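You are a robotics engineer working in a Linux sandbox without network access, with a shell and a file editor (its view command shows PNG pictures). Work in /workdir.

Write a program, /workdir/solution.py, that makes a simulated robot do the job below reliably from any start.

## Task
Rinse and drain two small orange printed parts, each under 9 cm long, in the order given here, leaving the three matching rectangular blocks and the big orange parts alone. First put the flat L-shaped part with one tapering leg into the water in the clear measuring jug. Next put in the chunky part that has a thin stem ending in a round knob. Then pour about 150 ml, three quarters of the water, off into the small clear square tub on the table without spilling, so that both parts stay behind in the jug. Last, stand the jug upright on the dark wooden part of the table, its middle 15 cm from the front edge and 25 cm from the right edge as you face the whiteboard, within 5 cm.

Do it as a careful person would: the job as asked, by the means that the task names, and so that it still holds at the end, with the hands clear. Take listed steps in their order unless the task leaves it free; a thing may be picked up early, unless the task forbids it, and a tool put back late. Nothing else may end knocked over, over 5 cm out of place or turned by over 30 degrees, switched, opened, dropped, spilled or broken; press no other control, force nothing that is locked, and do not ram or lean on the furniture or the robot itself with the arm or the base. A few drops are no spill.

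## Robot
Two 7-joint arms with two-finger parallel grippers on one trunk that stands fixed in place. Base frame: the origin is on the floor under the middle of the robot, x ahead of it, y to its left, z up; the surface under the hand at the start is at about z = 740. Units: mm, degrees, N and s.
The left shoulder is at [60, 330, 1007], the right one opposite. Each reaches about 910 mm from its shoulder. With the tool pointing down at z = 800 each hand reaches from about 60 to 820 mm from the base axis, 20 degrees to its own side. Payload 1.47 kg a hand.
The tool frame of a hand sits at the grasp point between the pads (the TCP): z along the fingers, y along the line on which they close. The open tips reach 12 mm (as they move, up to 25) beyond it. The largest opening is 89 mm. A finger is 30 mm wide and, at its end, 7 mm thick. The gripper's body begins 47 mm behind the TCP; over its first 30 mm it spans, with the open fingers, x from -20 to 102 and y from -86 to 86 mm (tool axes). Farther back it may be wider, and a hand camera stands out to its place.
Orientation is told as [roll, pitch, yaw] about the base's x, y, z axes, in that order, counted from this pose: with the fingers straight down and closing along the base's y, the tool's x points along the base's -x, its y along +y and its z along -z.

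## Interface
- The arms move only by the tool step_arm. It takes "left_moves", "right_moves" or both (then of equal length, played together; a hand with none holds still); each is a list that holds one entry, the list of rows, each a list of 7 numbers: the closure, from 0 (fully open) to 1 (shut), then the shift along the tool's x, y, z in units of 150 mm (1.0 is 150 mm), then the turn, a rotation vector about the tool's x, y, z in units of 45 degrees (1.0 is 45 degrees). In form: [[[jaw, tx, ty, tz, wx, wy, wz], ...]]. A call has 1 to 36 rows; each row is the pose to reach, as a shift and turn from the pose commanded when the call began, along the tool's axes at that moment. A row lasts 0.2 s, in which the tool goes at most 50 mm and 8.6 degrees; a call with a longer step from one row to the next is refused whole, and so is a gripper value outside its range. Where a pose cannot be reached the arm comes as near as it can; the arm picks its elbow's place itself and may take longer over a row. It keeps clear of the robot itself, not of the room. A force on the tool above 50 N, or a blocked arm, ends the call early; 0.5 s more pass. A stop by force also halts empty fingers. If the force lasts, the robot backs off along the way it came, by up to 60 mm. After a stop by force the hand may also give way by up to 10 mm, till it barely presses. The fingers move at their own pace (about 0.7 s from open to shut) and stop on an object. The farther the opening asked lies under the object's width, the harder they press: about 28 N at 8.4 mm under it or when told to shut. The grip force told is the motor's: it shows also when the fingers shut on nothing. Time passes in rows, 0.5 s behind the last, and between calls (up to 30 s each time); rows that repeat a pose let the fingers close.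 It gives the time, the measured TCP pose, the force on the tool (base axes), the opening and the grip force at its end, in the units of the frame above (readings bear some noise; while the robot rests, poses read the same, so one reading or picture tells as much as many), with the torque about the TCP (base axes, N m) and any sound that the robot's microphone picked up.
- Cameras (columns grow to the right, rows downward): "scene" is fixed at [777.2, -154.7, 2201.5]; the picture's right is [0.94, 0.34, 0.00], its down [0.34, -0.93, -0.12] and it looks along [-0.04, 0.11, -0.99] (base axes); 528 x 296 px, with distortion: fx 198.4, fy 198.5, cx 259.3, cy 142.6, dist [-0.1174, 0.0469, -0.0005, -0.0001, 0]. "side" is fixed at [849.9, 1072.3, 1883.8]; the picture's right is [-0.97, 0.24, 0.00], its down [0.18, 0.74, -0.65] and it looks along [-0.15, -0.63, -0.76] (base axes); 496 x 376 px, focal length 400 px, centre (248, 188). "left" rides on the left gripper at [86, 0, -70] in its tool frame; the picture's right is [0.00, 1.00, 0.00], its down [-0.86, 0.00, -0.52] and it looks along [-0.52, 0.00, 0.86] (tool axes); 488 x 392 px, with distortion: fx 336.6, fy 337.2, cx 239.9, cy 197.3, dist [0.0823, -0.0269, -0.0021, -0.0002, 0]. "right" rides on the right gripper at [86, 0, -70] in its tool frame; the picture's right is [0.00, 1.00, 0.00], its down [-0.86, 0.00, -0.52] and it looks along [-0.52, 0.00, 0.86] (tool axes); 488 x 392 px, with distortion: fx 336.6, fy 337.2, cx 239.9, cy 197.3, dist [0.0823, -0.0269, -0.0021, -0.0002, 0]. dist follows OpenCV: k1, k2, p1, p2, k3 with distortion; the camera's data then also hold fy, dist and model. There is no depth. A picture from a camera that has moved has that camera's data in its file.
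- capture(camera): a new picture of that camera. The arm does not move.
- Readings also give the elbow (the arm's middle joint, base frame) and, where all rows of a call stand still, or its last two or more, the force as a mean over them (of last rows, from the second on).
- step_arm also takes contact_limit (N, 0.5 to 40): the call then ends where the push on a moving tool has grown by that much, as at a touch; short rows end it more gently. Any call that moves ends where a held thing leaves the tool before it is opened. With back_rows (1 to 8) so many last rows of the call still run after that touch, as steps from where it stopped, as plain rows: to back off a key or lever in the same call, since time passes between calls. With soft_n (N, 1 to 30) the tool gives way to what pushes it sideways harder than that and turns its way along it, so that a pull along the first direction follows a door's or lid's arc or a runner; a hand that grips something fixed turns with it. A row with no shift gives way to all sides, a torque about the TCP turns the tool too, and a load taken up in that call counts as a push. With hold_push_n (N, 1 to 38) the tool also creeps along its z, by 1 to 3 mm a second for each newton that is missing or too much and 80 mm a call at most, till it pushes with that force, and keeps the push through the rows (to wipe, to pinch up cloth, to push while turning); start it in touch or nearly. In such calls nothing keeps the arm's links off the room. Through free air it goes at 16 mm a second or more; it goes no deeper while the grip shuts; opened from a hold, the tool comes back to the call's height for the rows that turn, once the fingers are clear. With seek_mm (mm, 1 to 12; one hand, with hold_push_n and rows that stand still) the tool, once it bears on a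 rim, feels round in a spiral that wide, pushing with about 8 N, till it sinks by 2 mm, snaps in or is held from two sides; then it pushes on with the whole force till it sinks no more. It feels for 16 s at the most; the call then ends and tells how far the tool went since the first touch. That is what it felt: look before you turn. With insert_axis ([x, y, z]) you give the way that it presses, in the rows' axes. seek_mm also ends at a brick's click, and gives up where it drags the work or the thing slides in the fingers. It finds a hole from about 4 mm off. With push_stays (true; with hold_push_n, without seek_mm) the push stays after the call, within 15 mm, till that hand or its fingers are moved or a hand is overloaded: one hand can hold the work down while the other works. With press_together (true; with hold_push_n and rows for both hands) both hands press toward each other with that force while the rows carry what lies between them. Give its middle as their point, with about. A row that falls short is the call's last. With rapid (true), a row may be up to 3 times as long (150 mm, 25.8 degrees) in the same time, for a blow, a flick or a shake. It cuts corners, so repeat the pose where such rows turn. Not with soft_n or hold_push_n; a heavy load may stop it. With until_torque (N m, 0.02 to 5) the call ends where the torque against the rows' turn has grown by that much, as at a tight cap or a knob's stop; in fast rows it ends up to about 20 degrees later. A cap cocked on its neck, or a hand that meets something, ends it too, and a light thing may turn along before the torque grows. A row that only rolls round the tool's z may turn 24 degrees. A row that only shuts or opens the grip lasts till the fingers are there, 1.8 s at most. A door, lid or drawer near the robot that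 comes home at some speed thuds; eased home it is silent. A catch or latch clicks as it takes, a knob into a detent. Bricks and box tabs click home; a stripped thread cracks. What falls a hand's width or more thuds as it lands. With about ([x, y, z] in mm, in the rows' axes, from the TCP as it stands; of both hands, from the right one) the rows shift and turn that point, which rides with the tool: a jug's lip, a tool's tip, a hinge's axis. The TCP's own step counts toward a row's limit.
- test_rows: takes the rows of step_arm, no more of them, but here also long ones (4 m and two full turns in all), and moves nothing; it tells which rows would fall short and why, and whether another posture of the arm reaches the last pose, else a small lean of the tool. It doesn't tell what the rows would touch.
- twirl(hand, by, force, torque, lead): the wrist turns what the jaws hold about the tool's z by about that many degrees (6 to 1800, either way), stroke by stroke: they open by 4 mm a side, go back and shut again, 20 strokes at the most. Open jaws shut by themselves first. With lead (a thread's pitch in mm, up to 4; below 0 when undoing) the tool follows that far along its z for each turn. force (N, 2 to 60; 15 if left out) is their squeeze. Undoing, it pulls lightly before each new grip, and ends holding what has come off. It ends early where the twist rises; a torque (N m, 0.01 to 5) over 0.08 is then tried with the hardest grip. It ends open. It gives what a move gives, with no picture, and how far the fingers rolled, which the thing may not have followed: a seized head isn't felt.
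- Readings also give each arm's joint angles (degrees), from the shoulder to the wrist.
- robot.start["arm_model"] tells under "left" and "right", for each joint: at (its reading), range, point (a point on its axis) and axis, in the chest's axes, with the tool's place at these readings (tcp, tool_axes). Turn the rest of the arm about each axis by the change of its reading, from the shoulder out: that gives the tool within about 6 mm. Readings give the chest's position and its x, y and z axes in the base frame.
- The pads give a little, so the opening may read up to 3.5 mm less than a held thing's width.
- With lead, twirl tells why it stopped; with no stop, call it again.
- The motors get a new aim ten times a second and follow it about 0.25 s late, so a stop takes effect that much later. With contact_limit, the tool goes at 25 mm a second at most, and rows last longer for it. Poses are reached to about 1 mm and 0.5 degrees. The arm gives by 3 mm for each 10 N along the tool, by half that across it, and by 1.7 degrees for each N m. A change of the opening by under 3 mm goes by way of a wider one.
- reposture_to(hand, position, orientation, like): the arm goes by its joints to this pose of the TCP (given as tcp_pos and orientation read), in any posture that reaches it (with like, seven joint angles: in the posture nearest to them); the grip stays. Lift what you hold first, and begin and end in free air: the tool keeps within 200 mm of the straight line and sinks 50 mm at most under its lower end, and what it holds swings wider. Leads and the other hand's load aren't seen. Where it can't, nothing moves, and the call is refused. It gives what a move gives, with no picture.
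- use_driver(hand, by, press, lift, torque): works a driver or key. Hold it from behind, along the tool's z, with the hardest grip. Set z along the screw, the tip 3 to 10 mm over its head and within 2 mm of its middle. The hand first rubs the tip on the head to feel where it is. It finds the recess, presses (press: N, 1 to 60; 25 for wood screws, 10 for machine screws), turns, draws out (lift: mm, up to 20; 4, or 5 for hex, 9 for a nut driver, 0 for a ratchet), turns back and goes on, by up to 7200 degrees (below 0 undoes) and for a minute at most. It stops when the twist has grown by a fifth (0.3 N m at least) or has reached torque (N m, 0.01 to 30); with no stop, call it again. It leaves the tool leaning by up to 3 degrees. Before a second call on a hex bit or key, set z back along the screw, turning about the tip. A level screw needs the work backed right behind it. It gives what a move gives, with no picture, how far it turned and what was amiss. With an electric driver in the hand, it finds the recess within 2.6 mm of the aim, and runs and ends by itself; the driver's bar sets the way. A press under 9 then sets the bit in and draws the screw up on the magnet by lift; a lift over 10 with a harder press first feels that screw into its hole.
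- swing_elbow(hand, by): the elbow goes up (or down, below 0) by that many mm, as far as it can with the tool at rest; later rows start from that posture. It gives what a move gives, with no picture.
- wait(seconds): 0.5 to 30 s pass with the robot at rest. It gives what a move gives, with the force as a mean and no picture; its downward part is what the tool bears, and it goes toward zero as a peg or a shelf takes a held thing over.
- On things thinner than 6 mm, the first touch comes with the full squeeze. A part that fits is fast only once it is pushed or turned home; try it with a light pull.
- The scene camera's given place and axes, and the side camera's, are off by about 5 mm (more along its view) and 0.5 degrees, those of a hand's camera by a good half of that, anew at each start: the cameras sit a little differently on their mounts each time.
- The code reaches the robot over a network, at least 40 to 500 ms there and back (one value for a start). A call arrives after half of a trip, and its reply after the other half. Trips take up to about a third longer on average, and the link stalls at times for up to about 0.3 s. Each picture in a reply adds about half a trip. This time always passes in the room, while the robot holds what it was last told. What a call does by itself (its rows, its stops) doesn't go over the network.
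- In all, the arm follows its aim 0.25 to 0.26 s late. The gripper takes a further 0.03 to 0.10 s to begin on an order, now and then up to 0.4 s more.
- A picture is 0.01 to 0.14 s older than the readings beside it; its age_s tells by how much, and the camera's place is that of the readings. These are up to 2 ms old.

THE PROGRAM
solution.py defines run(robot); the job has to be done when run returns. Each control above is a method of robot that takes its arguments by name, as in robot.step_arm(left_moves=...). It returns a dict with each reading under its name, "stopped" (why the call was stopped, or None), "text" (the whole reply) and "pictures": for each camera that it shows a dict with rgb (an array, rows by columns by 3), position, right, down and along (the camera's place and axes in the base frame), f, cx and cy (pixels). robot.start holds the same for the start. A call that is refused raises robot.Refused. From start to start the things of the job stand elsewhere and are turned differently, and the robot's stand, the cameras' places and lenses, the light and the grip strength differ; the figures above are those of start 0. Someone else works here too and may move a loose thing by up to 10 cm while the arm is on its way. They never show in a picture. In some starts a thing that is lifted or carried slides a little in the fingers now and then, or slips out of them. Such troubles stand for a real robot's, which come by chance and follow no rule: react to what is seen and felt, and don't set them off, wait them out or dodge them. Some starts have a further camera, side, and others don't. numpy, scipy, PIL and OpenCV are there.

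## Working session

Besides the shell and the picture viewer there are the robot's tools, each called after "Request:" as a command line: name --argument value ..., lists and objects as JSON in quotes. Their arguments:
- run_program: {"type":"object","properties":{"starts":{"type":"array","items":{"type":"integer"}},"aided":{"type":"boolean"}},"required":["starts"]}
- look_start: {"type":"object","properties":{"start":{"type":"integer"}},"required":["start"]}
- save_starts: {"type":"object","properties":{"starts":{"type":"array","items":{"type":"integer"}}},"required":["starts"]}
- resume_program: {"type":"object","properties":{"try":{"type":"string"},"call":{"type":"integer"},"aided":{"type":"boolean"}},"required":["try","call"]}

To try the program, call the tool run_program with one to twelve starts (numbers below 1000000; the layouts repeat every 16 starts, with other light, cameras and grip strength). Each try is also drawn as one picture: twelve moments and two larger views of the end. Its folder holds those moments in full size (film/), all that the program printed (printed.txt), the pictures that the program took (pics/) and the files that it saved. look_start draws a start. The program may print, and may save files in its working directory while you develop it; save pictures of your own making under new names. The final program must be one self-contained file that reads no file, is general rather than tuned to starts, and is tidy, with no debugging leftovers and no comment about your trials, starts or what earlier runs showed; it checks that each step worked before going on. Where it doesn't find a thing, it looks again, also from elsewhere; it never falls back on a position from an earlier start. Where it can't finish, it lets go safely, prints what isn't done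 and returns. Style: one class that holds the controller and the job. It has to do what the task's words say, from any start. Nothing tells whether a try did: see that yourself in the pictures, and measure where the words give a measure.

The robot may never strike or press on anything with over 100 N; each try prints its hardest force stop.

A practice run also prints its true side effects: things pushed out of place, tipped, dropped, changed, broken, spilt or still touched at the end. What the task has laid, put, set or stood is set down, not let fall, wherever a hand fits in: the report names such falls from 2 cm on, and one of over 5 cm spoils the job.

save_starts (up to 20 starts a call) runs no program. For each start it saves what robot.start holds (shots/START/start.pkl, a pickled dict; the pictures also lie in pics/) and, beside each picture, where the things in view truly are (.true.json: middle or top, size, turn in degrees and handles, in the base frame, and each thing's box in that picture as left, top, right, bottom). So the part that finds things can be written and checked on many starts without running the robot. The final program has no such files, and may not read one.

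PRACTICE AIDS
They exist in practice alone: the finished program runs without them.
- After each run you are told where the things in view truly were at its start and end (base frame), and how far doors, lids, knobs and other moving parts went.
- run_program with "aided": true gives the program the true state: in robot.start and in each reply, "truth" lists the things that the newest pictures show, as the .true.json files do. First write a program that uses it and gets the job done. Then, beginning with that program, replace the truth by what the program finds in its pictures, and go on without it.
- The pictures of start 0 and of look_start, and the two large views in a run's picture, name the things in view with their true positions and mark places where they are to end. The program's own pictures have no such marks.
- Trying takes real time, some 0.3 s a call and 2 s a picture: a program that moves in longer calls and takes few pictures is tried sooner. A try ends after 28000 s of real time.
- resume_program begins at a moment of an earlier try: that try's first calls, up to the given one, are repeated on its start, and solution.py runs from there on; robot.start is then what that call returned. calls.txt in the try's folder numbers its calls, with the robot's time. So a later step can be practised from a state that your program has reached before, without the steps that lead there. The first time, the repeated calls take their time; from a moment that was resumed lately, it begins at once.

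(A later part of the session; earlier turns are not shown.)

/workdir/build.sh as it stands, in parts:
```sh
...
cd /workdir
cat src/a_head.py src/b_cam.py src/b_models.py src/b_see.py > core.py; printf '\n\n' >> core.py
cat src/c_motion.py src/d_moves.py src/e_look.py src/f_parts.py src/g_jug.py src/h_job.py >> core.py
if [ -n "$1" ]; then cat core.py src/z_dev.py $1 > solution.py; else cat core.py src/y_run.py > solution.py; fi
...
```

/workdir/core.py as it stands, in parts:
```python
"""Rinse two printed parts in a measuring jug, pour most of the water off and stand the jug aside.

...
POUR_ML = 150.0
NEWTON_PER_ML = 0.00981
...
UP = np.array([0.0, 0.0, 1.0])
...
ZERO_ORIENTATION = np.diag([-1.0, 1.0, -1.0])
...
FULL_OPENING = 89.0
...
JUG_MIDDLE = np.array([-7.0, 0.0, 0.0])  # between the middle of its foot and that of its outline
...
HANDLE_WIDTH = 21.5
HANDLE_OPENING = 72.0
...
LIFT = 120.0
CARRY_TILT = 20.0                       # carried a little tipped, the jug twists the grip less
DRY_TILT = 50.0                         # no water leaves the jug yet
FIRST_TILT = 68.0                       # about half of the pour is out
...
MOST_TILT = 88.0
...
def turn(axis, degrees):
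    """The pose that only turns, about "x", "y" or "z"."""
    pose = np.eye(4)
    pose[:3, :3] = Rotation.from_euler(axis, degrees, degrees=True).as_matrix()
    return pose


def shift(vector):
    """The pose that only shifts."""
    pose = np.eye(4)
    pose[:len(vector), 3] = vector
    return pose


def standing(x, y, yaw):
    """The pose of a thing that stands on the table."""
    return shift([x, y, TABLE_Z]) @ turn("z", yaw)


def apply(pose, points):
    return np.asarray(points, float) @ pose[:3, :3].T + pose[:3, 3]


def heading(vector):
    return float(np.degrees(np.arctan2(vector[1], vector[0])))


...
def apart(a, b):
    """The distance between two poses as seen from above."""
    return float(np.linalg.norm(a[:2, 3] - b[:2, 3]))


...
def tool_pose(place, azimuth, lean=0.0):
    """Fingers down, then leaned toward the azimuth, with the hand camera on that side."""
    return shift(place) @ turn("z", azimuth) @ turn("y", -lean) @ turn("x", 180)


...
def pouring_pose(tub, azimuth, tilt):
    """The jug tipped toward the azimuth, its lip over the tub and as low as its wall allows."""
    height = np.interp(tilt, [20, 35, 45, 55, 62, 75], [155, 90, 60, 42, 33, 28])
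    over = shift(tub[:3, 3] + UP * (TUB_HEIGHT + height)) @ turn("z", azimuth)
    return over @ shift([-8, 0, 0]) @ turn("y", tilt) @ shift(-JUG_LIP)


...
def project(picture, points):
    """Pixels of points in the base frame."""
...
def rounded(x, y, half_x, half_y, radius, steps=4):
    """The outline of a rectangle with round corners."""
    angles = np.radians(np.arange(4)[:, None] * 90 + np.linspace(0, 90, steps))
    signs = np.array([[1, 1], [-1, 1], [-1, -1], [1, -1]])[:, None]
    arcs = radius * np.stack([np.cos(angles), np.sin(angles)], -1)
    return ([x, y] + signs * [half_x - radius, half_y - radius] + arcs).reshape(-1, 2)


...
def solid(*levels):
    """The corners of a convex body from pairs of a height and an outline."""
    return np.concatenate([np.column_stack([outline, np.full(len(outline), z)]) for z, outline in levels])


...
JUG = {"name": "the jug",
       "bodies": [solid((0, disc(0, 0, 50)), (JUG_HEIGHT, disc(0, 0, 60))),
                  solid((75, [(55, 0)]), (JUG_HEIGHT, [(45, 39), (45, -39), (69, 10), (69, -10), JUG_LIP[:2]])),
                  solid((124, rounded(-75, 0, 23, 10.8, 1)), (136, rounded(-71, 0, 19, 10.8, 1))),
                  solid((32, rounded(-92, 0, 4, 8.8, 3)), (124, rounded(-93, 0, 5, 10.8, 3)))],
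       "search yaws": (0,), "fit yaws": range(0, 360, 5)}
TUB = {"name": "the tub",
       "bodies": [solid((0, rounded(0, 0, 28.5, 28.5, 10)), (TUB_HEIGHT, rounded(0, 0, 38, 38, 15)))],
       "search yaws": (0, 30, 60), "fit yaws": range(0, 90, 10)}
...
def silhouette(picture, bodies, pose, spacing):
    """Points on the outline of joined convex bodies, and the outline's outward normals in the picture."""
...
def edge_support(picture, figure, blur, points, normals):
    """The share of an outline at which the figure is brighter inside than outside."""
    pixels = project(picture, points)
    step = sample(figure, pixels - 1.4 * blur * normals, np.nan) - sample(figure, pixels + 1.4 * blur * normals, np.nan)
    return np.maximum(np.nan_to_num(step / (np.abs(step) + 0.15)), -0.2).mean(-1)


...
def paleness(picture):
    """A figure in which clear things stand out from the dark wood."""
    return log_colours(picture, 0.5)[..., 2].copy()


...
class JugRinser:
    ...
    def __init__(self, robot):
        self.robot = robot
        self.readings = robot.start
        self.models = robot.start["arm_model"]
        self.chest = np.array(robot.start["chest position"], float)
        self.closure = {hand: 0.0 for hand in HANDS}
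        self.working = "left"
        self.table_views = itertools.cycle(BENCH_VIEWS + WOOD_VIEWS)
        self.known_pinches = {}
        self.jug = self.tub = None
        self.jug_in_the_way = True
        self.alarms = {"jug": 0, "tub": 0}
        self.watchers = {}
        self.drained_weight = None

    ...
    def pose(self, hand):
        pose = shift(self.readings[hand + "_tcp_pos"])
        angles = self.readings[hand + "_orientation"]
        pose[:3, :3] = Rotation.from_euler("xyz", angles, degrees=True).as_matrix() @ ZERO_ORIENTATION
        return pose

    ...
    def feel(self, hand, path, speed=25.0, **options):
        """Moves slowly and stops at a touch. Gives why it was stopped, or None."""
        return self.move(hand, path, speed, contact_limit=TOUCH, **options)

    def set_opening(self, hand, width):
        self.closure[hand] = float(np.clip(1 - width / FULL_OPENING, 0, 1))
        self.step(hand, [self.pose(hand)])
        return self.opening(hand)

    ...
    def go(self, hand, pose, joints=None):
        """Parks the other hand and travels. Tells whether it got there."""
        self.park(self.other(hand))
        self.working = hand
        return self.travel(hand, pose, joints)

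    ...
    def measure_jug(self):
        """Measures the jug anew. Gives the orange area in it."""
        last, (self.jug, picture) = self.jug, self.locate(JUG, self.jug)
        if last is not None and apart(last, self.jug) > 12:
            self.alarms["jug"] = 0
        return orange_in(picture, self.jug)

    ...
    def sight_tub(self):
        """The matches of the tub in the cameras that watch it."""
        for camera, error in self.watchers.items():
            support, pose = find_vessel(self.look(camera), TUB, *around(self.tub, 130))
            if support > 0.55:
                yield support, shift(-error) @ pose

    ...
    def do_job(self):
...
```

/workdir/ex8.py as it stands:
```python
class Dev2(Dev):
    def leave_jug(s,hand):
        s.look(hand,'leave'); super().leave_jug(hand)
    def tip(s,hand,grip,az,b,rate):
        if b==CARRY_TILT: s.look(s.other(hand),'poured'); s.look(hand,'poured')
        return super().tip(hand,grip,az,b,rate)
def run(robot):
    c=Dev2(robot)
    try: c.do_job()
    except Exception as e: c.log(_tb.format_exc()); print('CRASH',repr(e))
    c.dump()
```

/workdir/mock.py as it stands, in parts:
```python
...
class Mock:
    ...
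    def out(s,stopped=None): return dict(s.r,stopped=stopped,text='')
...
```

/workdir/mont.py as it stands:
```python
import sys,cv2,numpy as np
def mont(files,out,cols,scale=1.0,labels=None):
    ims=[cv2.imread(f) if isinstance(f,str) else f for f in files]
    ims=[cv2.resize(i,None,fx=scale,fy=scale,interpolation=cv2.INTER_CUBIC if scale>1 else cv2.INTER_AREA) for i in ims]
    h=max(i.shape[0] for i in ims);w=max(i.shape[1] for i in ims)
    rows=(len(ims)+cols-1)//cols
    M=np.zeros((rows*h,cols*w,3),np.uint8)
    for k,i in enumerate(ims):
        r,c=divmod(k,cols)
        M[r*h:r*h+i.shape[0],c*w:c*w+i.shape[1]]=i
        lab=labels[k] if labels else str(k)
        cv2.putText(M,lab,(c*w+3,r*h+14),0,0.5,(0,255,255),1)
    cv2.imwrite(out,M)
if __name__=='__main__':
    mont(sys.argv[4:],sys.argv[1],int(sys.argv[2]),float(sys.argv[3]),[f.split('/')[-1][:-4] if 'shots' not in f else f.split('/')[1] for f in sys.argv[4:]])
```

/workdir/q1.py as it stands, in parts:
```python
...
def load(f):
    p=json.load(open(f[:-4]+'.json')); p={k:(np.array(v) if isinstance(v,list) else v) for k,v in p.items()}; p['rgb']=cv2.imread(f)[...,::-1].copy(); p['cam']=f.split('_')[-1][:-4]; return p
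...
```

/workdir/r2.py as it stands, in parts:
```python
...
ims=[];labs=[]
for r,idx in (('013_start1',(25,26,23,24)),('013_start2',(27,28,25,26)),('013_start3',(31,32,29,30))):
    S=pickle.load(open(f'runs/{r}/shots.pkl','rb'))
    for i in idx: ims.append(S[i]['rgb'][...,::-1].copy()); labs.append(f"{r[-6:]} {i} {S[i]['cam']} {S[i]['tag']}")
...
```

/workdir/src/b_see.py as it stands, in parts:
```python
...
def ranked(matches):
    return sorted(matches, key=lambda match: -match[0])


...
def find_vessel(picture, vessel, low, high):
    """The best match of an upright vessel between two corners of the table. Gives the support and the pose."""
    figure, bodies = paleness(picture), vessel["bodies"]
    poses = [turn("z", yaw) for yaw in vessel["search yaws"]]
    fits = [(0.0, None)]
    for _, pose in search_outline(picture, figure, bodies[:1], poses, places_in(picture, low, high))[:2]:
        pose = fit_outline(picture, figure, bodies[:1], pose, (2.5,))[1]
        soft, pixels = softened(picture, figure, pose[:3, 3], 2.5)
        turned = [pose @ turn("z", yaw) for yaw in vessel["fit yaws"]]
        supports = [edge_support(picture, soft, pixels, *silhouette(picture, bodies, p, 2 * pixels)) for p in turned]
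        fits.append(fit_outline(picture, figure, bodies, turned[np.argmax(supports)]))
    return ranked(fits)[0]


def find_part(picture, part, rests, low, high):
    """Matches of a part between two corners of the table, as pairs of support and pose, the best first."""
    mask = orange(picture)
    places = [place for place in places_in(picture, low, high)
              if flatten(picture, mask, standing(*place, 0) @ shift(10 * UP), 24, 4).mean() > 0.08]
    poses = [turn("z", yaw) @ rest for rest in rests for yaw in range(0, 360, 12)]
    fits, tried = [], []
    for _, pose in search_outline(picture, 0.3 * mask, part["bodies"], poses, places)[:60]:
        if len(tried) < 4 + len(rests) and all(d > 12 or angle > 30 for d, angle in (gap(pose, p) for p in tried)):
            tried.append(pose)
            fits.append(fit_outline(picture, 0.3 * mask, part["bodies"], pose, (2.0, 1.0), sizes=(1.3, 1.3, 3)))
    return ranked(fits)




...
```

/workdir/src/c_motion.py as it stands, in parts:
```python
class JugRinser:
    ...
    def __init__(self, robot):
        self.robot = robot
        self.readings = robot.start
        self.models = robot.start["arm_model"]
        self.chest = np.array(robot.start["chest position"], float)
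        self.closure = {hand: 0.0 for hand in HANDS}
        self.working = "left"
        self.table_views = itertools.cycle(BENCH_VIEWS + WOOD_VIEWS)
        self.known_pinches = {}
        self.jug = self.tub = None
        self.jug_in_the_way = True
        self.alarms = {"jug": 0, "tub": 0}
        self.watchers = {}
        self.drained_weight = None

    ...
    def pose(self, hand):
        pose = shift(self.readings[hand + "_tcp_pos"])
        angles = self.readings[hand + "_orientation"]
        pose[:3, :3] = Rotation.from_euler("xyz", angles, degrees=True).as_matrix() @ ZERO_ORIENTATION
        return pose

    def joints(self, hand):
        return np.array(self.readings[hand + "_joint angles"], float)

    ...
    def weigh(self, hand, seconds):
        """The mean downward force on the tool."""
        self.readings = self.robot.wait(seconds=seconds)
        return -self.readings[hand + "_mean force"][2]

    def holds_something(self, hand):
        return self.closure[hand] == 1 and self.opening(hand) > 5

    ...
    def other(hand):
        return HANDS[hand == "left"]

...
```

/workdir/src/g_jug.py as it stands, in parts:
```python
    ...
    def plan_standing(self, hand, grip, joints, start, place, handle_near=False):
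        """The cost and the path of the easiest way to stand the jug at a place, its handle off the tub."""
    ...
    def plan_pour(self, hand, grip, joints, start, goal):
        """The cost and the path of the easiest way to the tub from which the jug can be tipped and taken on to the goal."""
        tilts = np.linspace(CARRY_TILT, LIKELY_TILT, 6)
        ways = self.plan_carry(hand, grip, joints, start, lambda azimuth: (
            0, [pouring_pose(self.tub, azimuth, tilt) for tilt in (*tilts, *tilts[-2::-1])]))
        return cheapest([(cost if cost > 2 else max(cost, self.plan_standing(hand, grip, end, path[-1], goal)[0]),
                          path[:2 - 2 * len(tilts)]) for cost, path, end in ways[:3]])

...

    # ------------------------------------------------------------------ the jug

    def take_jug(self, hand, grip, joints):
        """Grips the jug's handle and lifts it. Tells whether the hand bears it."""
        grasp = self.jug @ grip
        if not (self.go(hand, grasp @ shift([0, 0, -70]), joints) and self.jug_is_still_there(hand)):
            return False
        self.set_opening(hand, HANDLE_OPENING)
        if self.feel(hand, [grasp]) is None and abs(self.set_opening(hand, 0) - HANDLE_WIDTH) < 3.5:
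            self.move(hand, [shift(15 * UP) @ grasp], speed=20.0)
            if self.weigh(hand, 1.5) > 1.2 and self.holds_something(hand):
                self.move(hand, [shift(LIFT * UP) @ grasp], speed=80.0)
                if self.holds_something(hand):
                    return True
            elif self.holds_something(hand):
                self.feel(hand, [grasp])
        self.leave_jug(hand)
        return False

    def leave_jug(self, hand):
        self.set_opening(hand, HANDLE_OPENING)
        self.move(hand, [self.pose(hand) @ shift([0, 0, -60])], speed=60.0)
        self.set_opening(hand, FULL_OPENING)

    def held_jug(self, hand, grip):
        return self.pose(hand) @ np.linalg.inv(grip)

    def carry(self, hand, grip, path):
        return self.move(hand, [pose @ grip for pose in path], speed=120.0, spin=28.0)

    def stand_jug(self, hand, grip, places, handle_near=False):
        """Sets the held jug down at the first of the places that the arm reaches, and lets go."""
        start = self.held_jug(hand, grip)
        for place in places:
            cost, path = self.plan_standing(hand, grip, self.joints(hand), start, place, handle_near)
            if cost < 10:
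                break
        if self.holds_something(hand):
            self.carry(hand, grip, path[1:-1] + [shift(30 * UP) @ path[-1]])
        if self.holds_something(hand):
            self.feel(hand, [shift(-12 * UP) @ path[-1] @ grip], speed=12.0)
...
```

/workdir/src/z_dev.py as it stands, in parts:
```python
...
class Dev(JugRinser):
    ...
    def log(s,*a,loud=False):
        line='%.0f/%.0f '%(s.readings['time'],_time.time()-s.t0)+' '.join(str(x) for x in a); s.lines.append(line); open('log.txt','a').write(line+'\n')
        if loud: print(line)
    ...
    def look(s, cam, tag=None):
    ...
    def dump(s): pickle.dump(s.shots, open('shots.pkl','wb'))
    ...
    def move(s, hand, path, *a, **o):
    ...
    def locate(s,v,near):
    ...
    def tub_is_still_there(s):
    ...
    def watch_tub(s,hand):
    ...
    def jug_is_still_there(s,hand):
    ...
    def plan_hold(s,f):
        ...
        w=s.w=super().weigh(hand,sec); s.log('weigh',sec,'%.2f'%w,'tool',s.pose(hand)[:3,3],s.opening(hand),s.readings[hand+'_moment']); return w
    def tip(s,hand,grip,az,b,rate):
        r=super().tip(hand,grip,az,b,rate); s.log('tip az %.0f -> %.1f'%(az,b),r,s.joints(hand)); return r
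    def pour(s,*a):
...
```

View /workdir/v/s.png

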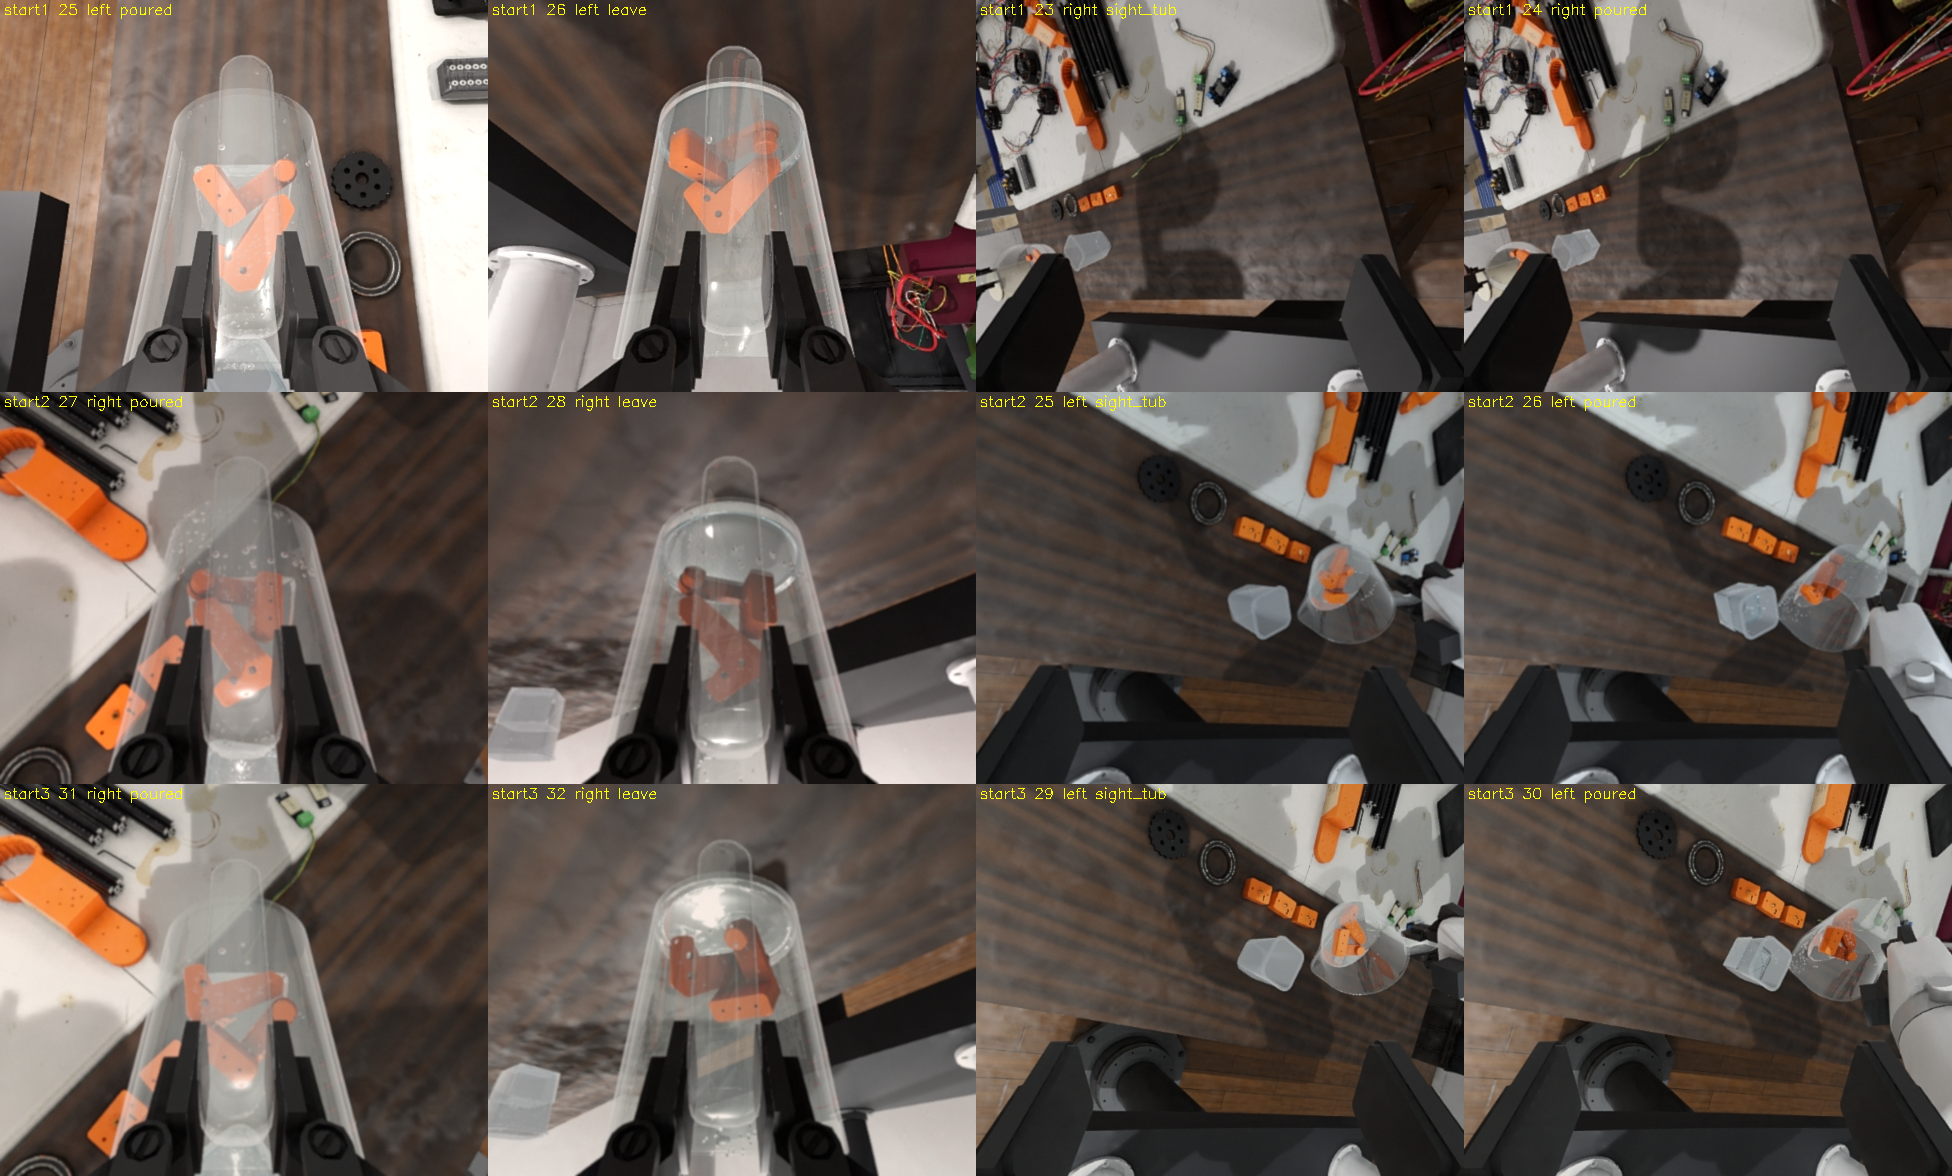

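```bash
cd /workdir && cat > r3.py <<'E'
import pickle,sys,numpy as np,cv2,time
from core import *
from mont import mont
np.set_printoptions(precision=2,suppress=True,linewidth=200)
def tool(rd,h):
    p=shift(rd[h+'_tcp_pos']); p[:3,:3]=Rotation.from_euler('xyz',rd[h+'_orientation'],degrees=True).as_matrix()@ZERO_ORIENTATION; return p
grip=tool_pose((-77,0,130),180,-25)
ims=[];labs=[]
for r,idx in (('013_start1',(25,26)),('013_start2',(27,28)),('013_start3',(31,32))):
    S=pickle.load(open(f'runs/{r}/shots.pkl','rb'))
    for i in idx:
        s=S[i]; T=tool(s['readings'],s['cam']); fig=paleness(s)
        tj=[t for t in s['truth'] if t['name']=='measuring jug'][0]
        nom=np.degrees(np.arccos((T@np.linalg.inv(grip))[2,2]))
        soft=cv2.GaussianBlur(fig,(0,0),2.0)
        sup=[]
        angs=np.arange(-8,25,1.0)
        for a in angs:
            J=T@turn('y',a)@np.linalg.inv(grip)
            pts,nrm=silhouette(s,JUG['bodies'],J,4)
            sup.append(max(edge_support(s,soft,2.0,pts+T[:3,1]*dy,nrm) for dy in (-3,-1.5,0,1.5,3)))
        a=angs[np.argmax(sup)]
        J=T@turn('y',a)@np.linalg.inv(grip)
        print(r,i,'true',tj['tilt']-nom,'fit',a,'tilt',np.degrees(np.arccos(J[2,2])),np.array(sup))
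        im=s['rgb'][...,::-1].copy()
        for p in project(s,silhouette(s,JUG['bodies'],J,4)[0]): cv2.circle(im,tuple(int(v) for v in p),1,(0,255,0),-1)
        ims.append(im); labs.append(f'{r} {i}')
mont(ims,'v/s.png',3,1.2,labs)
E
python3 r3.py
```

```text
013_start1 25 true 5.400000000000006 fit 3.0 tilt 72.6 [0.11 0.13 0.15 0.16 0.18 0.21 0.24 0.28 0.31 0.33 0.36 0.4  0.4  0.37 0.32 0.26 0.21 0.21 0.21 0.21 0.21 0.2  0.18 0.17 0.16 0.16 0.15 0.14 0.14 0.17 0.17 0.17 0.14]
013_start1 26 true 7.4999999999994085 fit 7.0 tilt 6.500000000000076 [0.08 0.07 0.08 0.11 0.13 0.15 0.17 0.19 0.22 0.25 0.29 0.31 0.32 0.37 0.44 0.51 0.46 0.35 0.27 0.23 0.22 0.2  0.19 0.18 0.16 0.15 0.12 0.11 0.11 0.1  0.09 0.08 0.07]
013_start2 27 true 0.1997884001004735 fit 1.0 tilt 75.80020888697223 [0.07 0.1  0.13 0.14 0.16 0.21 0.25 0.29 0.32 0.33 0.31 0.28 0.22 0.23 0.26 0.27 0.25 0.22 0.19 0.18 0.16 0.14 0.15 0.15 0.16 0.15 0.17 0.18 0.17 0.17 0.16 0.16 0.15]
013_start2 28 true -0.20695161961301453 fit 1.0 tilt 0.9179096505294053 [0.03 0.05 0.07 0.07 0.09 0.13 0.21 0.26 0.28 0.29 0.28 0.27 0.23 0.22 0.23 0.24 0.21 0.19 0.17 0.16 0.15 0.16 0.16 0.17 0.16 0.15 0.14 0.13 0.13 0.14 0.15 0.16 0.17]
013_start3 31 true -0.20005236368248802 fit -1.0 tilt 74.20005303447834 [0.18 0.21 0.23 0.25 0.26 0.29 0.32 0.32 0.29 0.27 0.24 0.22 0.19 0.17 0.14 0.12 0.13 0.12 0.12 0.12 0.13 0.13 0.12 0.11 0.12 0.12 0.13 0.14 0.14 0.14 0.15 0.14 0.12]
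013_start3 32 true 5.589893837850617 fit 4.0 tilt 3.6010978810572793 [0.06 0.08 0.09 0.12 0.12 0.13 0.15 0.2  0.24 0.25 0.26 0.32 0.33 0.32 0.27 0.26 0.24 0.23 0.23 0.22 0.2  0.19 0.17 0.16 0.15 0.14 0.13 0.13 0.13 0.11 0.11 0.1  0.08]
```

View /workdir/v/s.png

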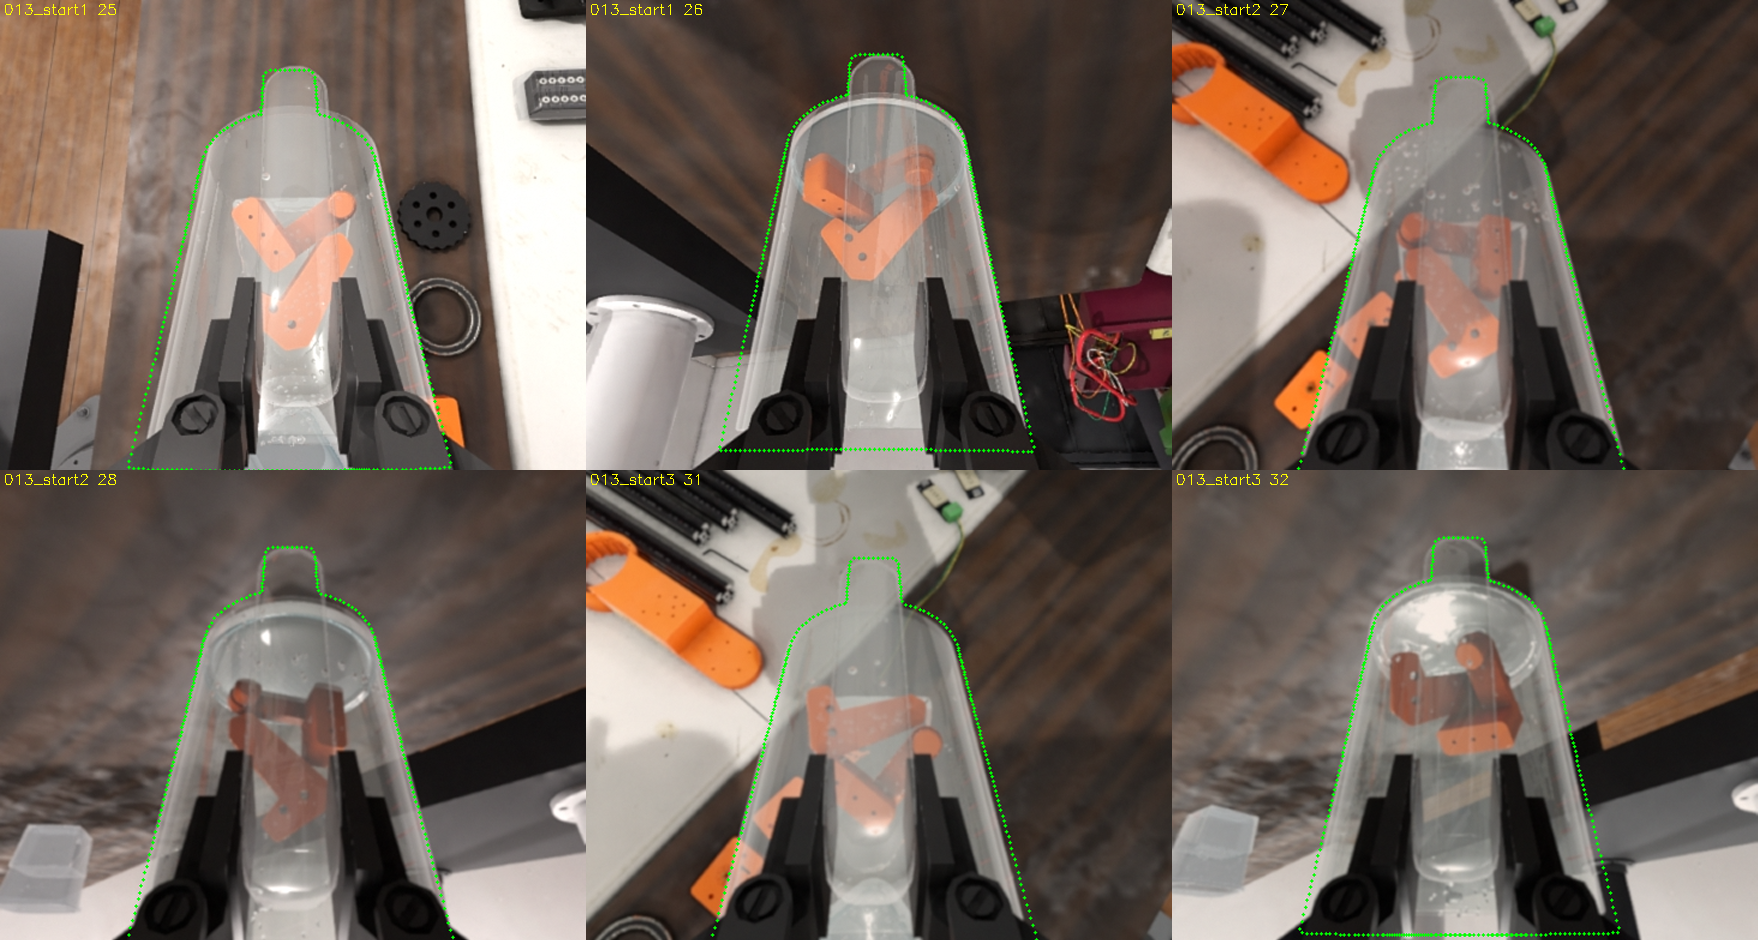

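```bash
cd /workdir && cat mock.py | head -120
```

```text
import pickle,json,time,sys,copy,os
exec(open('/workdir/core.py').read()); exec(open('/workdir/src/z_dev.py').read())
_pin={}
class Mock:
    class Refused(Exception): pass
    def __init__(s,n,rng=None):
        s.start=pickle.load(open(f'/workdir/shots/{n}/start.pkl','rb')); s.r={k:v for k,v in s.start.items() if k!='pictures'}
        s.k=JugRinser(s); s.k.readings=s.r; s.w={'left':0,'right':0}; s.weight=3.95; s.r['time']=0.
        T={t['name']:t for t in json.load(open(f'/workdir/shots/{n}/pics/000_scene.true.json'))['things']}
        def P(n,dy=0):
            t=T[n]; p=standing(*t['centre'][:2],t['yaw']+dy); return p
        s.true={'the jug':P('measuring jug',180)@shift([15,0,0]),'the tub':P('empty parts tub'),PARTS[0]['name']:P('printed gripper finger')@PARTS[0]['rests'][0],PARTS[1]['name']:P('printed pivot arm')@PARTS[1]['rests'][0]}
        w=T['work table']['top']; s.goal=np.array([w[0]-343,w[1]-360]); s.held=None; s.worst=0
        if rng is not None:
            for k in s.true:
                for _ in range(100):
                    a=rng.uniform(0,6.28); p=nudge(s.true[k],[*(rng.uniform(50,100)*np.array([np.cos(a),np.sin(a)])),rng.uniform(-40,40)])
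                    if p[0,3]>s.goal[0]-90 and all(apart(p,q)>125 for kk,q in s.true.items() if kk!=k): s.true[k]=p; break
    def set(s,h,j):
        tcp,tool,_,_=s.k.forward(h,j[None]); s.r[h+'_joint angles']=j.tolist(); s.r[h+'_tcp_pos']=tcp[0].tolist()
        s.r[h+'_orientation']=Rotation.from_matrix(tool[0]@ZERO_ORIENTATION).as_euler('xyz',degrees=True).tolist()
    def out(s,stopped=None): return dict(s.r,stopped=stopped,text='')
    def step_arm(s,left_moves=None,right_moves=None,contact_limit=None):
        h='left' if left_moves else 'right'; rows=(left_moves or right_moves)[0]; P=s.k.pose(h); j=s.k.joints(h); prev=np.eye(4)
        assert 1<=len(rows)<=36,len(rows)
        for r in rows:
            d=shift(np.array(r[1:4])*150); d[:3,:3]=Rotation.from_rotvec(np.array(r[4:])*45,degrees=True).as_matrix()
            g=gap(prev,d); assert g[0]<=50 and g[1]<=8.6,g; prev=d
            j,st=s.k.solve(h,P@d,j[None],4); j=j[0]; s.worst=max(s.worst,st[0]%10); s.r['time']+=max(0.2,g[0]/25 if contact_limit else 0)
        s.set(h,j); s.r['time']+=0.7; c=rows[-1][0]; s.r[h+'_gripper_width']=s.w[h] if c==1 else 89*(1-c)
        if s.held and s.held[0]==h:
            p=s.k.pose(h)@s.held[1]; s.true['the jug']=p; s.weight=min(s.weight,np.interp(np.degrees(np.arccos(min(1,p[2,2]))),[62,68,73,83],[3.95,3.2,2.55,2.2]))
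            if c<1: s.held=None; s.true['the jug']=standing(*p[:2,3],heading(p[:3,0]))
        elif c==1 and s.w[h]==21.5: s.held=h,np.linalg.inv(s.k.pose(h))@s.true['the jug']
        return s.out()
    def reposture_to(s,hand,position,orientation,like): s.set(hand,np.array(like)); s.r['time']+=4; return s.out()
    def wait(s,seconds):
        s.r['time']+=seconds
        for h in HANDS: s.r[h+'_mean force']=[0,0,-s.weight]
        return s.out()
    def capture(s,camera):
        p=s.k.pose(camera); ax=CAMERA_AXES@p[:3,:3].T
        return dict(pictures={camera:dict(rgb=np.full((392,488,3),200,np.uint8),position=apply(p,CAMERA_PLACE),right=ax[0],down=ax[1],along=ax[2],f=337,cx=240,cy=197)})
def seen(pic,p):
    u=project(pic,p[:3,3]); return 30<u[0]<460 and 20<u[1]<300
def play(n,rng=None,show=False):
    m=Mock(n,rng); g=globals(); area=[0]
    g['find_vessel']=lambda pic,v,lo,hi:(0.6,m.true[v['name']]) if seen(pic,m.true[v['name']]) else (0,None)
    g['find_part']=lambda pic,p,r,lo,hi:[(0.6,m.true[p['name']])] if seen(pic,m.true[p['name']]) else []
    g['find_corner']=lambda pic:(0.4,standing(*(m.goal-[150,250]),0)); g['orange_in']=lambda *a:area[0]
    class C(Dev):
        def log(s,*a,loud=False):
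            if show or loud or a[0] in('hold','pinch plan'): s.lines.append('%.0f '%s.readings['time']+' '.join(str(x) for x in a))
        def dump(s): pass
        def pinch(s,h,grasp,w,o): m.w[h]=w; return super().pinch(h,grasp,w,o)
        def release(s,*a): area[0]+=1500; return super().release(*a)
        def jug_is_still_there(s,h): return True
        def take_jug(s,h,*a): m.w[h]=21.5; return super().take_jug(h,*a)
        def watch_tub(s,h): s.park(s.other(h))
        def tub_is_still_there(s): return True
    c=C(m); c.known_pinches=_pin; t=time.time(); print('==',n,*[_p(p) for p in m.true.values()]); c.do_job()
    print('  '+'\n  '.join(c.lines)); print('  end %.0f s, cpu %.0f, worst %.2f'%(m.r['time'],time.time()-t,m.worst),apply(m.true['the jug'],JUG_MIDDLE)[:2]-m.goal)
if __name__=='__main__':
    if sys.argv[1]=='show': play(int(sys.argv[2]),show=True)
    elif sys.argv[1]=='all':
        for n in range(16): play(n)
    else:
        for k in range(int(sys.argv[1]),int(sys.argv[2])): play(k%16,np.random.default_rng(k))
```

```bash
cd /workdir && cat > r4.py <<'E'
import pickle,sys,numpy as np,cv2,time
from core import *
from mont import mont
np.set_printoptions(precision=2,suppress=True,linewidth=220)
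def tool(rd,h):
    p=shift(rd[h+'_tcp_pos']); p[:3,:3]=Rotation.from_euler('xyz',rd[h+'_orientation'],degrees=True).as_matrix()@ZERO_ORIENTATION; return p
grip=tool_pose((-77,0,130),180,-25)
B0=JUG['bodies']
B1=B0[:3]+[solid((29,rounded(-92,0,3,4,3)),(36,rounded(-92,0,4,10,3)),(124,rounded(-93,0,5,10.8,3)))]
ims=[];labs=[]
for r,idx in (('013_start1',(25,26)),('013_start2',(27,28)),('013_start3',(31,32))):
    S=pickle.load(open(f'runs/{r}/shots.pkl','rb'))
    for i in idx:
        s=S[i]; T=tool(s['readings'],s['cam']); fig=paleness(s)
        tj=[t for t in s['truth'] if t['name']=='measuring jug'][0]
        nom=np.degrees(np.arccos((T@np.linalg.inv(grip))[2,2]))
        print(r,i,'true %.1f'%(tj['tilt']-nom))
        for name,B,zmax,bl in (('B0',B0,60,2.0),('B1',B1,60,2.0),('B1',B1,45,1.5),('cone',B1[:1],45,2.0)):
            soft=cv2.GaussianBlur(fig,(0,0),bl)
            sup=[]
            angs=np.arange(-8,20,1.0)
            for a in angs:
                J=T@turn('y',a)@np.linalg.inv(grip)
                pts,nrm=silhouette(s,B,J,4)
                k=apply(np.linalg.inv(J),pts)[:,2]<zmax
                sup.append(max(edge_support(s,soft,bl,pts[k]+T[:3,1]*dy,nrm[k]) for dy in (-3,-1.5,0,1.5,3)))
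            a=angs[np.argmax(sup)]
            print('   ',name,zmax,bl,'fit',a,(np.array(sup)*100).astype(int))
E
python3 r4.py
```

```text
013_start1 25 true 5.4
    B0 60 2.0 fit 4.0 [18 19 18 18 18 17 21 31 37 42 50 61 67 61 45 32 23 23 23 23 21 17 13  9  8  6  4  4]
    B1 60 2.0 fit 4.0 [18 18 18 18 18 18 23 32 39 45 52 64 69 64 46 31 25 25 25 25 22 17 12  8  8  6  3  3]
    B1 45 1.5 fit 4.0 [16 17 17 16 16 14 13 19 28 34 43 56 67 58 33 22 20 20 19 19 15  8  4  4  2  2  0  1]
    cone 45 2.0 fit 4.0 [15 15 14 15 15 14 13 22 30 36 46 57 65 61 40 27 25 26 27 25 24 17  9  9  5  2  0  2]
013_start1 26 true 7.5
    B0 60 2.0 fit 7.0 [ 3  2  5 13 16 18 19 19 20 23 30 38 39 53 75 77 70 49 31 21 19 17 14 12  7  2 -2 -5]
    B1 60 2.0 fit 7.0 [ 4  3  5 11 16 19 21 21 20 25 34 42 43 57 82 84 76 51 32 23 20 17 14 11  7  2 -2 -5]
    B1 45 1.5 fit 7.0 [-2 -3 -2  5 12 17 18 19 20 19 22 31 34 44 80 83 66 34 22 18 14 11  8  3 -1 -3 -5 -5]
    cone 45 2.0 fit 7.0 [-3 -2  1  6  9 12 15 16 18 21 31 35 34 48 83 83 71 43 26 22 20 14 16 14  6 -3 -6 -6]
013_start2 27 true 0.2
    B0 60 2.0 fit 1.0 [ 2  9 14 17 21 27 31 32 37 37 31 26 23 22 20 18 16 15 15 14 13 11 10  9 11 11 14 16]
    B1 60 2.0 fit 1.0 [ 3 10 15 18 22 28 31 33 40 40 34 28 23 21 20 17 17 17 14 12 12 11 10 10 11 10 15 18]
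    B1 45 1.5 fit 0.0 [-3  2  8 11 16 24 27 30 39 37 28 22 18 17 17 13 11 10  7  5  5  5  5  5  7  6  8 12]
    cone 45 2.0 fit 0.0 [-7  0  6  9 16 25 29 35 44 40 32 25 22 22 20 17 16 16 17 12  8  8  9  8  5  3  9 12]
013_start2 28 true -0.2
    B0 60 2.0 fit 1.0 [ 0  3  8  9 13 22 28 34 39 40 35 33 31 28 23 20 18 18 17 14 11 10 11 12 11  9  7  5]
    B1 60 2.0 fit 1.0 [ 2  6 10 11 14 22 26 35 41 42 39 39 36 32 24 22 19 18 17 13 12 10 11 12 12  9  7  4]
    B1 45 1.5 fit 1.0 [ 1  3  7  7  8 20 26 32 38 41 37 32 27 23 19 16 13 13 11  8  7  7  7  8  8  6  4  2]
    cone 45 2.0 fit -1.0 [ 7 10  7  5  8 29 47 60 59 40 33 30 29 25 19 16 13 15 21 17 11 11 11 10 10  8  6  5]
013_start3 31 true -0.2
    B0 60 2.0 fit -1.0 [22 24 24 26 27 30 38 39 33 28 24 21 16 11  7  5  5  5  6  8  9  9  8  8  9 12 13 15]
    B1 60 2.0 fit -1.0 [22 23 24 25 27 30 39 42 35 28 24 21 16 11  7  5  4  6  7  9  9  9  8  8  9 11 13 16]
    B1 45 1.5 fit -1.0 [19 19 20 22 24 25 38 42 31 24 20 16  9  4  4  4  2  4  5  5  6  5  3  3  5  9 10 12]
    cone 45 2.0 fit -1.0 [19 18 19 24 27 33 43 45 38 31 27 22 18 13  8  6  7  4  5  7  8  4  1  3  6  8 10 11]
013_start3 32 true 5.6
    B0 60 2.0 fit 4.0 [ 7 12 17 20 18 17 17 19 24 29 32 42 50 50 38 27 22 20 19 21 24 24 20 16 15 14 12 10]
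    B1 60 2.0 fit 4.0 [ 8 12 17 19 18 16 17 20 26 29 33 45 55 55 41 29 23 20 20 22 24 24 20 16 14 13 11  9]
    B1 45 1.5 fit 5.0 [ 3  7 13 16 15 13 15 17 20 22 24 40 53 53 33 21 17 14 14 16 19 19 15 12 11 10  9  7]
    cone 45 2.0 fit 4.0 [-8 -2  5 10 11 13 16 18 29 40 43 59 63 60 41 24 19 17 17 18 22 27 20 15 14 13 11 10]
```

```bash
cd /workdir && cp -r src src_v1 && python3 - <<'E'
import re
p='src/b_see.py'; s=open(p).read()
s=s.replace('''    return ranked(fits)




def clutter_round''','''    return ranked(fits)


def find_grip(picture, tool, grip):
    """Matches the foot of the held jug, which may have pivoted between the pads. Gives the support and the grip."""
    soft, matches = cv2.GaussianBlur(paleness(picture), (0, 0), 2.0), []
    sideways = np.linspace(-4, 4, 5)[:, None, None] * tool[:3, 1]
    for pivot in np.arange(-5, 16.0):
        pivoted = grip @ turn("y", -pivot)
        jug = tool @ np.linalg.inv(pivoted)
        points, normals = silhouette(picture, JUG["bodies"][:1], jug, 4)
        foot = (points - jug[:3, 3]) @ jug[:3, 2] < 45
        if foot.any():
            matches.append((edge_support(picture, soft, 2.0, points[foot] + sideways, normals[foot]).max(), pivoted))
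    return ranked(matches)[0]


def clutter_round''')
open(p,'w').write(s)

p='src/g_jug.py'; s=open(p).read()
i=s.index('    # ------------------------------------------------------------------ the jug\n')
s=s[:i]+'''    # ------------------------------------------------------------------ the jug

    def take_jug(self, hand, grip, joints):
        """Grips the jug's handle and lifts it. Tells whether the hand bears it."""
        grasp, self.grip = self.jug @ grip, grip
        if not (self.go(hand, grasp @ shift([0, 0, -70]), joints) and self.jug_is_still_there(hand)):
            return False
        self.set_opening(hand, HANDLE_OPENING)
        if self.feel(hand, [grasp]) is None and abs(self.set_opening(hand, 0) - HANDLE_WIDTH) < 3.5:
            self.move(hand, [shift(15 * UP) @ grasp], speed=20.0)
            if self.weigh(hand, 1.5) > 1.2 and self.holds_something(hand):
                self.move(hand, [shift(LIFT * UP) @ grasp], speed=80.0)
                if self.holds_something(hand):
                    return True
            elif self.holds_something(hand):
                self.feel(hand, [grasp])
        self.leave_jug(hand)
        return False

    def leave_jug(self, hand):
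        self.set_opening(hand, HANDLE_OPENING)
        self.move(hand, [self.pose(hand) @ shift([0, 0, -60])], speed=60.0)
        self.set_opening(hand, FULL_OPENING)

    def check_grip(self, hand):
        """Looks how the jug hangs in the hand."""
        support, grip = find_grip(self.look(hand), self.pose(hand), self.grip)
        if support > 0.32:
            self.grip = grip

    def held_jug(self, hand):
        return self.pose(hand) @ np.linalg.inv(self.grip)

    def carry(self, hand, path):
        """Takes the held jug through poses. Tells whether it got there."""
        return self.holds_something(hand) and self.move(hand, np.array(path) @ self.grip, speed=120.0, spin=28.0) is None

    def stand_jug(self, hand, places, handle_near=False):
        """Sets the held jug down at the first of the places that the arm reaches, and lets go."""
        for place in places:
            cost, path = self.plan_standing(hand, self.grip, self.joints(hand), self.held_jug(hand), place, handle_near)
            if cost < 10:
                break
        self.carry(hand, path[1:-1])
        self.check_grip(hand)
        self.carry(hand, [shift(30 * UP) @ path[-1]])
        if self.holds_something(hand):
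            self.feel(hand, [shift(-12 * UP) @ path[-1] @ self.grip], speed=12.0)
        self.jug = standing(*self.held_jug(hand)[:2, 3], heading(path[-1][:3, 0]))
        self.leave_jug(hand)

    def tip(self, hand, azimuth, tilt, rate):
        """Tips the jug about its lip. Tells whether it got to that tilt."""
        now = np.degrees(np.arccos(min(1.0, self.held_jug(hand)[2, 2])))
        tilts = np.linspace(now, tilt, int(abs(tilt - now) / 3) + 2)
        path = [pouring_pose(self.tub, azimuth, at) @ self.grip for at in tilts]
        return self.holds_something(hand) and self.feel(hand, path, spin=rate) is None

    def bring_to_tub(self, hand, goal):
        """Carries the held jug to the tub, tips it short of pouring and weighs it. Gives the spout's azimuth, or None."""
        for _ in range(4):
            cost, path = self.plan_pour(hand, self.grip, self.joints(hand), self.held_jug(hand), goal)
            if cost > 10 or not self.carry(hand, path[1:]):
                return None
            azimuth = heading(path[-1][:3, 0])
            self.check_grip(hand)
            if self.tub_is_still_there():
                if self.tip(hand, azimuth, DRY_TILT, 10.0):
                    self.drained_weight = self.drained_weight or self.weigh(hand, 20.0) - POUR_ML * NEWTON_PER_ML
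                    self.check_grip(hand)
                    if self.tub_is_still_there():
                        return azimuth
                self.tip(hand, azimuth, CARRY_TILT, 12.0)
            self.carry(hand, path[-2::-1])
            sightings = ranked(self.sight_tub())
            if not sightings:
                return None
            if apart(sightings[0][1], self.tub) > 10:
                self.tub, self.alarms["tub"] = sightings[0][1], 0
        return None

    def pour(self, hand, goal):
        """Pours into the tub in steps, weighing the jug after each. Tells whether enough is out."""
        azimuth = self.bring_to_tub(hand, goal)
        if azimuth is None:
            return False
        tilt, missing = FIRST_TILT, POUR_ML
        while missing > 7 and tilt <= MOST_TILT and self.tip(hand, azimuth, tilt, 2.5):
            self.weigh(hand, 2.0)
            missing = (self.weigh(hand, 12.0) - self.drained_weight) / NEWTON_PER_ML
            tilt += np.clip(missing / 9, 1, 4)
        self.tip(hand, azimuth, CARRY_TILT, 12.0)
        return missing < 20 and self.holds_something(hand)

    def drain(self, goal):
        """Pours the water off into the tub and sets the jug down at the goal."""
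        self.jug_in_the_way = False
        for _ in range(6):
            self.tub = self.locate(TUB, self.tub)[0]
            self.measure_jug()
            hold = self.plan_hold(lambda *held: self.plan_pour(*held, goal))
            if hold is None:
                side = 1 if self.jug[1, 3] > self.tub[1, 3] else -1
                self.move_jug((goal[0] + 10, self.tub[1, 3] + 190 * side), handle_near=True)
                continue
            hand = hold[0]
            self.watch_tub(hand)
            if self.take_jug(*hold):
                origin = apply(self.jug, JUG_MIDDLE)[:2]
                poured = self.pour(hand, goal)
                self.stand_jug(hand, [goal, origin] if poured else [origin, goal])
                if poured:
                    return
        raise RuntimeError("the water could not be poured off")

    def move_jug(self, place, handle_near=False):
        """Takes the jug from where it was measured to a place."""
        hold = self.plan_hold(lambda *held: self.plan_standing(*held, place, handle_near))
        if hold is None:
            raise RuntimeError("no hand can take the jug by its handle")
        if self.take_jug(*hold):
            self.stand_jug(hold[0], [place, apply(self.jug, JUG_MIDDLE)[:2]], handle_near)
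'''
open(p,'w').write(s)
p='src/c_motion.py'; s=open(p).read()
s=s.replace('''        self.jug = self.tub = None
''','''        self.jug = self.tub = None
        self.grip = None                # the pose of the tool on the held jug
''')
s+='\n'
open(p,'w').write(s)
p='src/z_dev.py'; s=open(p).read()
s=s.replace('''    def tip(s,hand,grip,az,b,rate):
        r=super().tip(hand,grip,az,b,rate)''','''    def check_grip(s,hand):
        super().check_grip(hand); t=[t for t in (s.shots[-1]['truth'] or []) if t['name']=='measuring jug']; s.shots[-1]['grip']=s.grip
        s.log('grip lean %.0f support %.2f tilt %.1f'%(np.degrees(np.arccos(-s.grip[2,2])),find_grip(s.shots[-1],s.pose(hand),s.grip)[0],np.degrees(np.arccos(min(1,s.held_jug(hand)[2,2])))),'true',t and t[0].get('tilt'))
    def tip(s,hand,az,b,rate):
        r=super().tip(hand,az,b,rate)''')
open(p,'w').write(s)
open('ex8.py','w').write('''class Dev2(Dev):
    def leave_jug(s,hand):
        s.look(hand,'leave'); t=[t for t in (s.shots[-1]['truth'] or []) if t['name']=='measuring jug']; s.log('leave',t and (t[0]['centre'],t[0].get('tilt'))); super().leave_jug(hand)
    def tip(s,hand,az,b,rate):
        if b==CARRY_TILT: s.look(s.other(hand),'poured'); s.look(hand,'poured')
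        return super().tip(hand,az,b,rate)
def run(robot):
    c=Dev2(robot)
    try: c.do_job()
    except Exception as e: c.log(_tb.format_exc()); print('CRASH',repr(e))
    c.dump()
''')
E
./build.sh ex8.py && python3 mock.py show 5 | grep -v "look \|reposture" | cut -c1-150 | tail -32
```

```text
1204 solution.py
  39 pinched True 24.104905165214053
  56 release [ 486. -108.  861.] 24.104905165214053 [-0.2, -0.1, -0.1]
  64 locate the jug (482 -110 90) area 1500
  72 find the chunky part with the knob (762 -188 162) z 750
  72 pinch plan ('right', '0.24', array([ 766., -193.,  770.]), 'az 72 lean 20 w 46')
  93 pinched True 45.60000000000001
  110 release [ 485. -105.  861.] 45.60000000000001 [-0.9, -0.4, -0.2]
  119 locate the jug (482 -110 90) area 3000
  123 goal [ 420. -270.]
  127 locate the tub (467 218 82) area 3000
  130 locate the jug (482 -110 90) area 3000
  130 hold ('left', array([-69.,   0., 133.]), array([ 50.,  42.,  -0.,  61.,   0.,  77., -40.])) 5s
  152 weigh 1.5 3.95 tool [ 482. -179.  888.] 21.5 [0.02, 0.0, 0.0]
  155 take True 21.5
  158 grip lean 0 support 0.00 tilt 20.0 true []
  163 tip az 90 -> 50.0 True [  29.   -6.  -19.  133.   58.   60. -115.]
  183 weigh 20.0 3.95 tool [467. 110. 976.] 21.5 [0.02, 0.0, 0.0]
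  183 grip lean 0 support 0.00 tilt 50.0 true []
  193 tip az 90 -> 68.0 True [  23.   -1.  -27.  134.   71.   78. -132.]
  195 weigh 2.0 3.20 tool [467. 146. 982.] 21.5 [0.02, 0.0, 0.0]
  207 weigh 12.0 3.20 tool [467. 146. 982.] 21.5 [0.02, 0.0, 0.0]
  210 tip az 90 -> 72.0 True [  22.    1.  -29.  134.   73.   83. -135.]
  212 weigh 2.0 2.68 tool [467. 155. 985.] 21.5 [0.02, 0.0, 0.0]
  224 weigh 12.0 2.68 tool [467. 155. 985.] 21.5 [0.02, 0.0, 0.0]
  227 tip az 90 -> 74.3 True [  21.    3.  -30.  133.   74.   86. -137.]
  229 weigh 2.0 2.51 tool [467. 160. 986.] 21.5 [0.02, 0.0, 0.0]
  241 weigh 12.0 2.51 tool [467. 160. 986.] 21.5 [0.02, 0.0, 0.0]
  247 tip az 90 -> 20.0 True [ 32.  -6.  -7. 119.  20.  60. -74.]
  247 poured True 147 ml
  252 grip lean 0 support 0.00 tilt 0.0 true []
  270 locate the jug (426 -273 -30) area 3000
  end 274 s, cpu 42, worst 0.41 [ 0. -0.]
```

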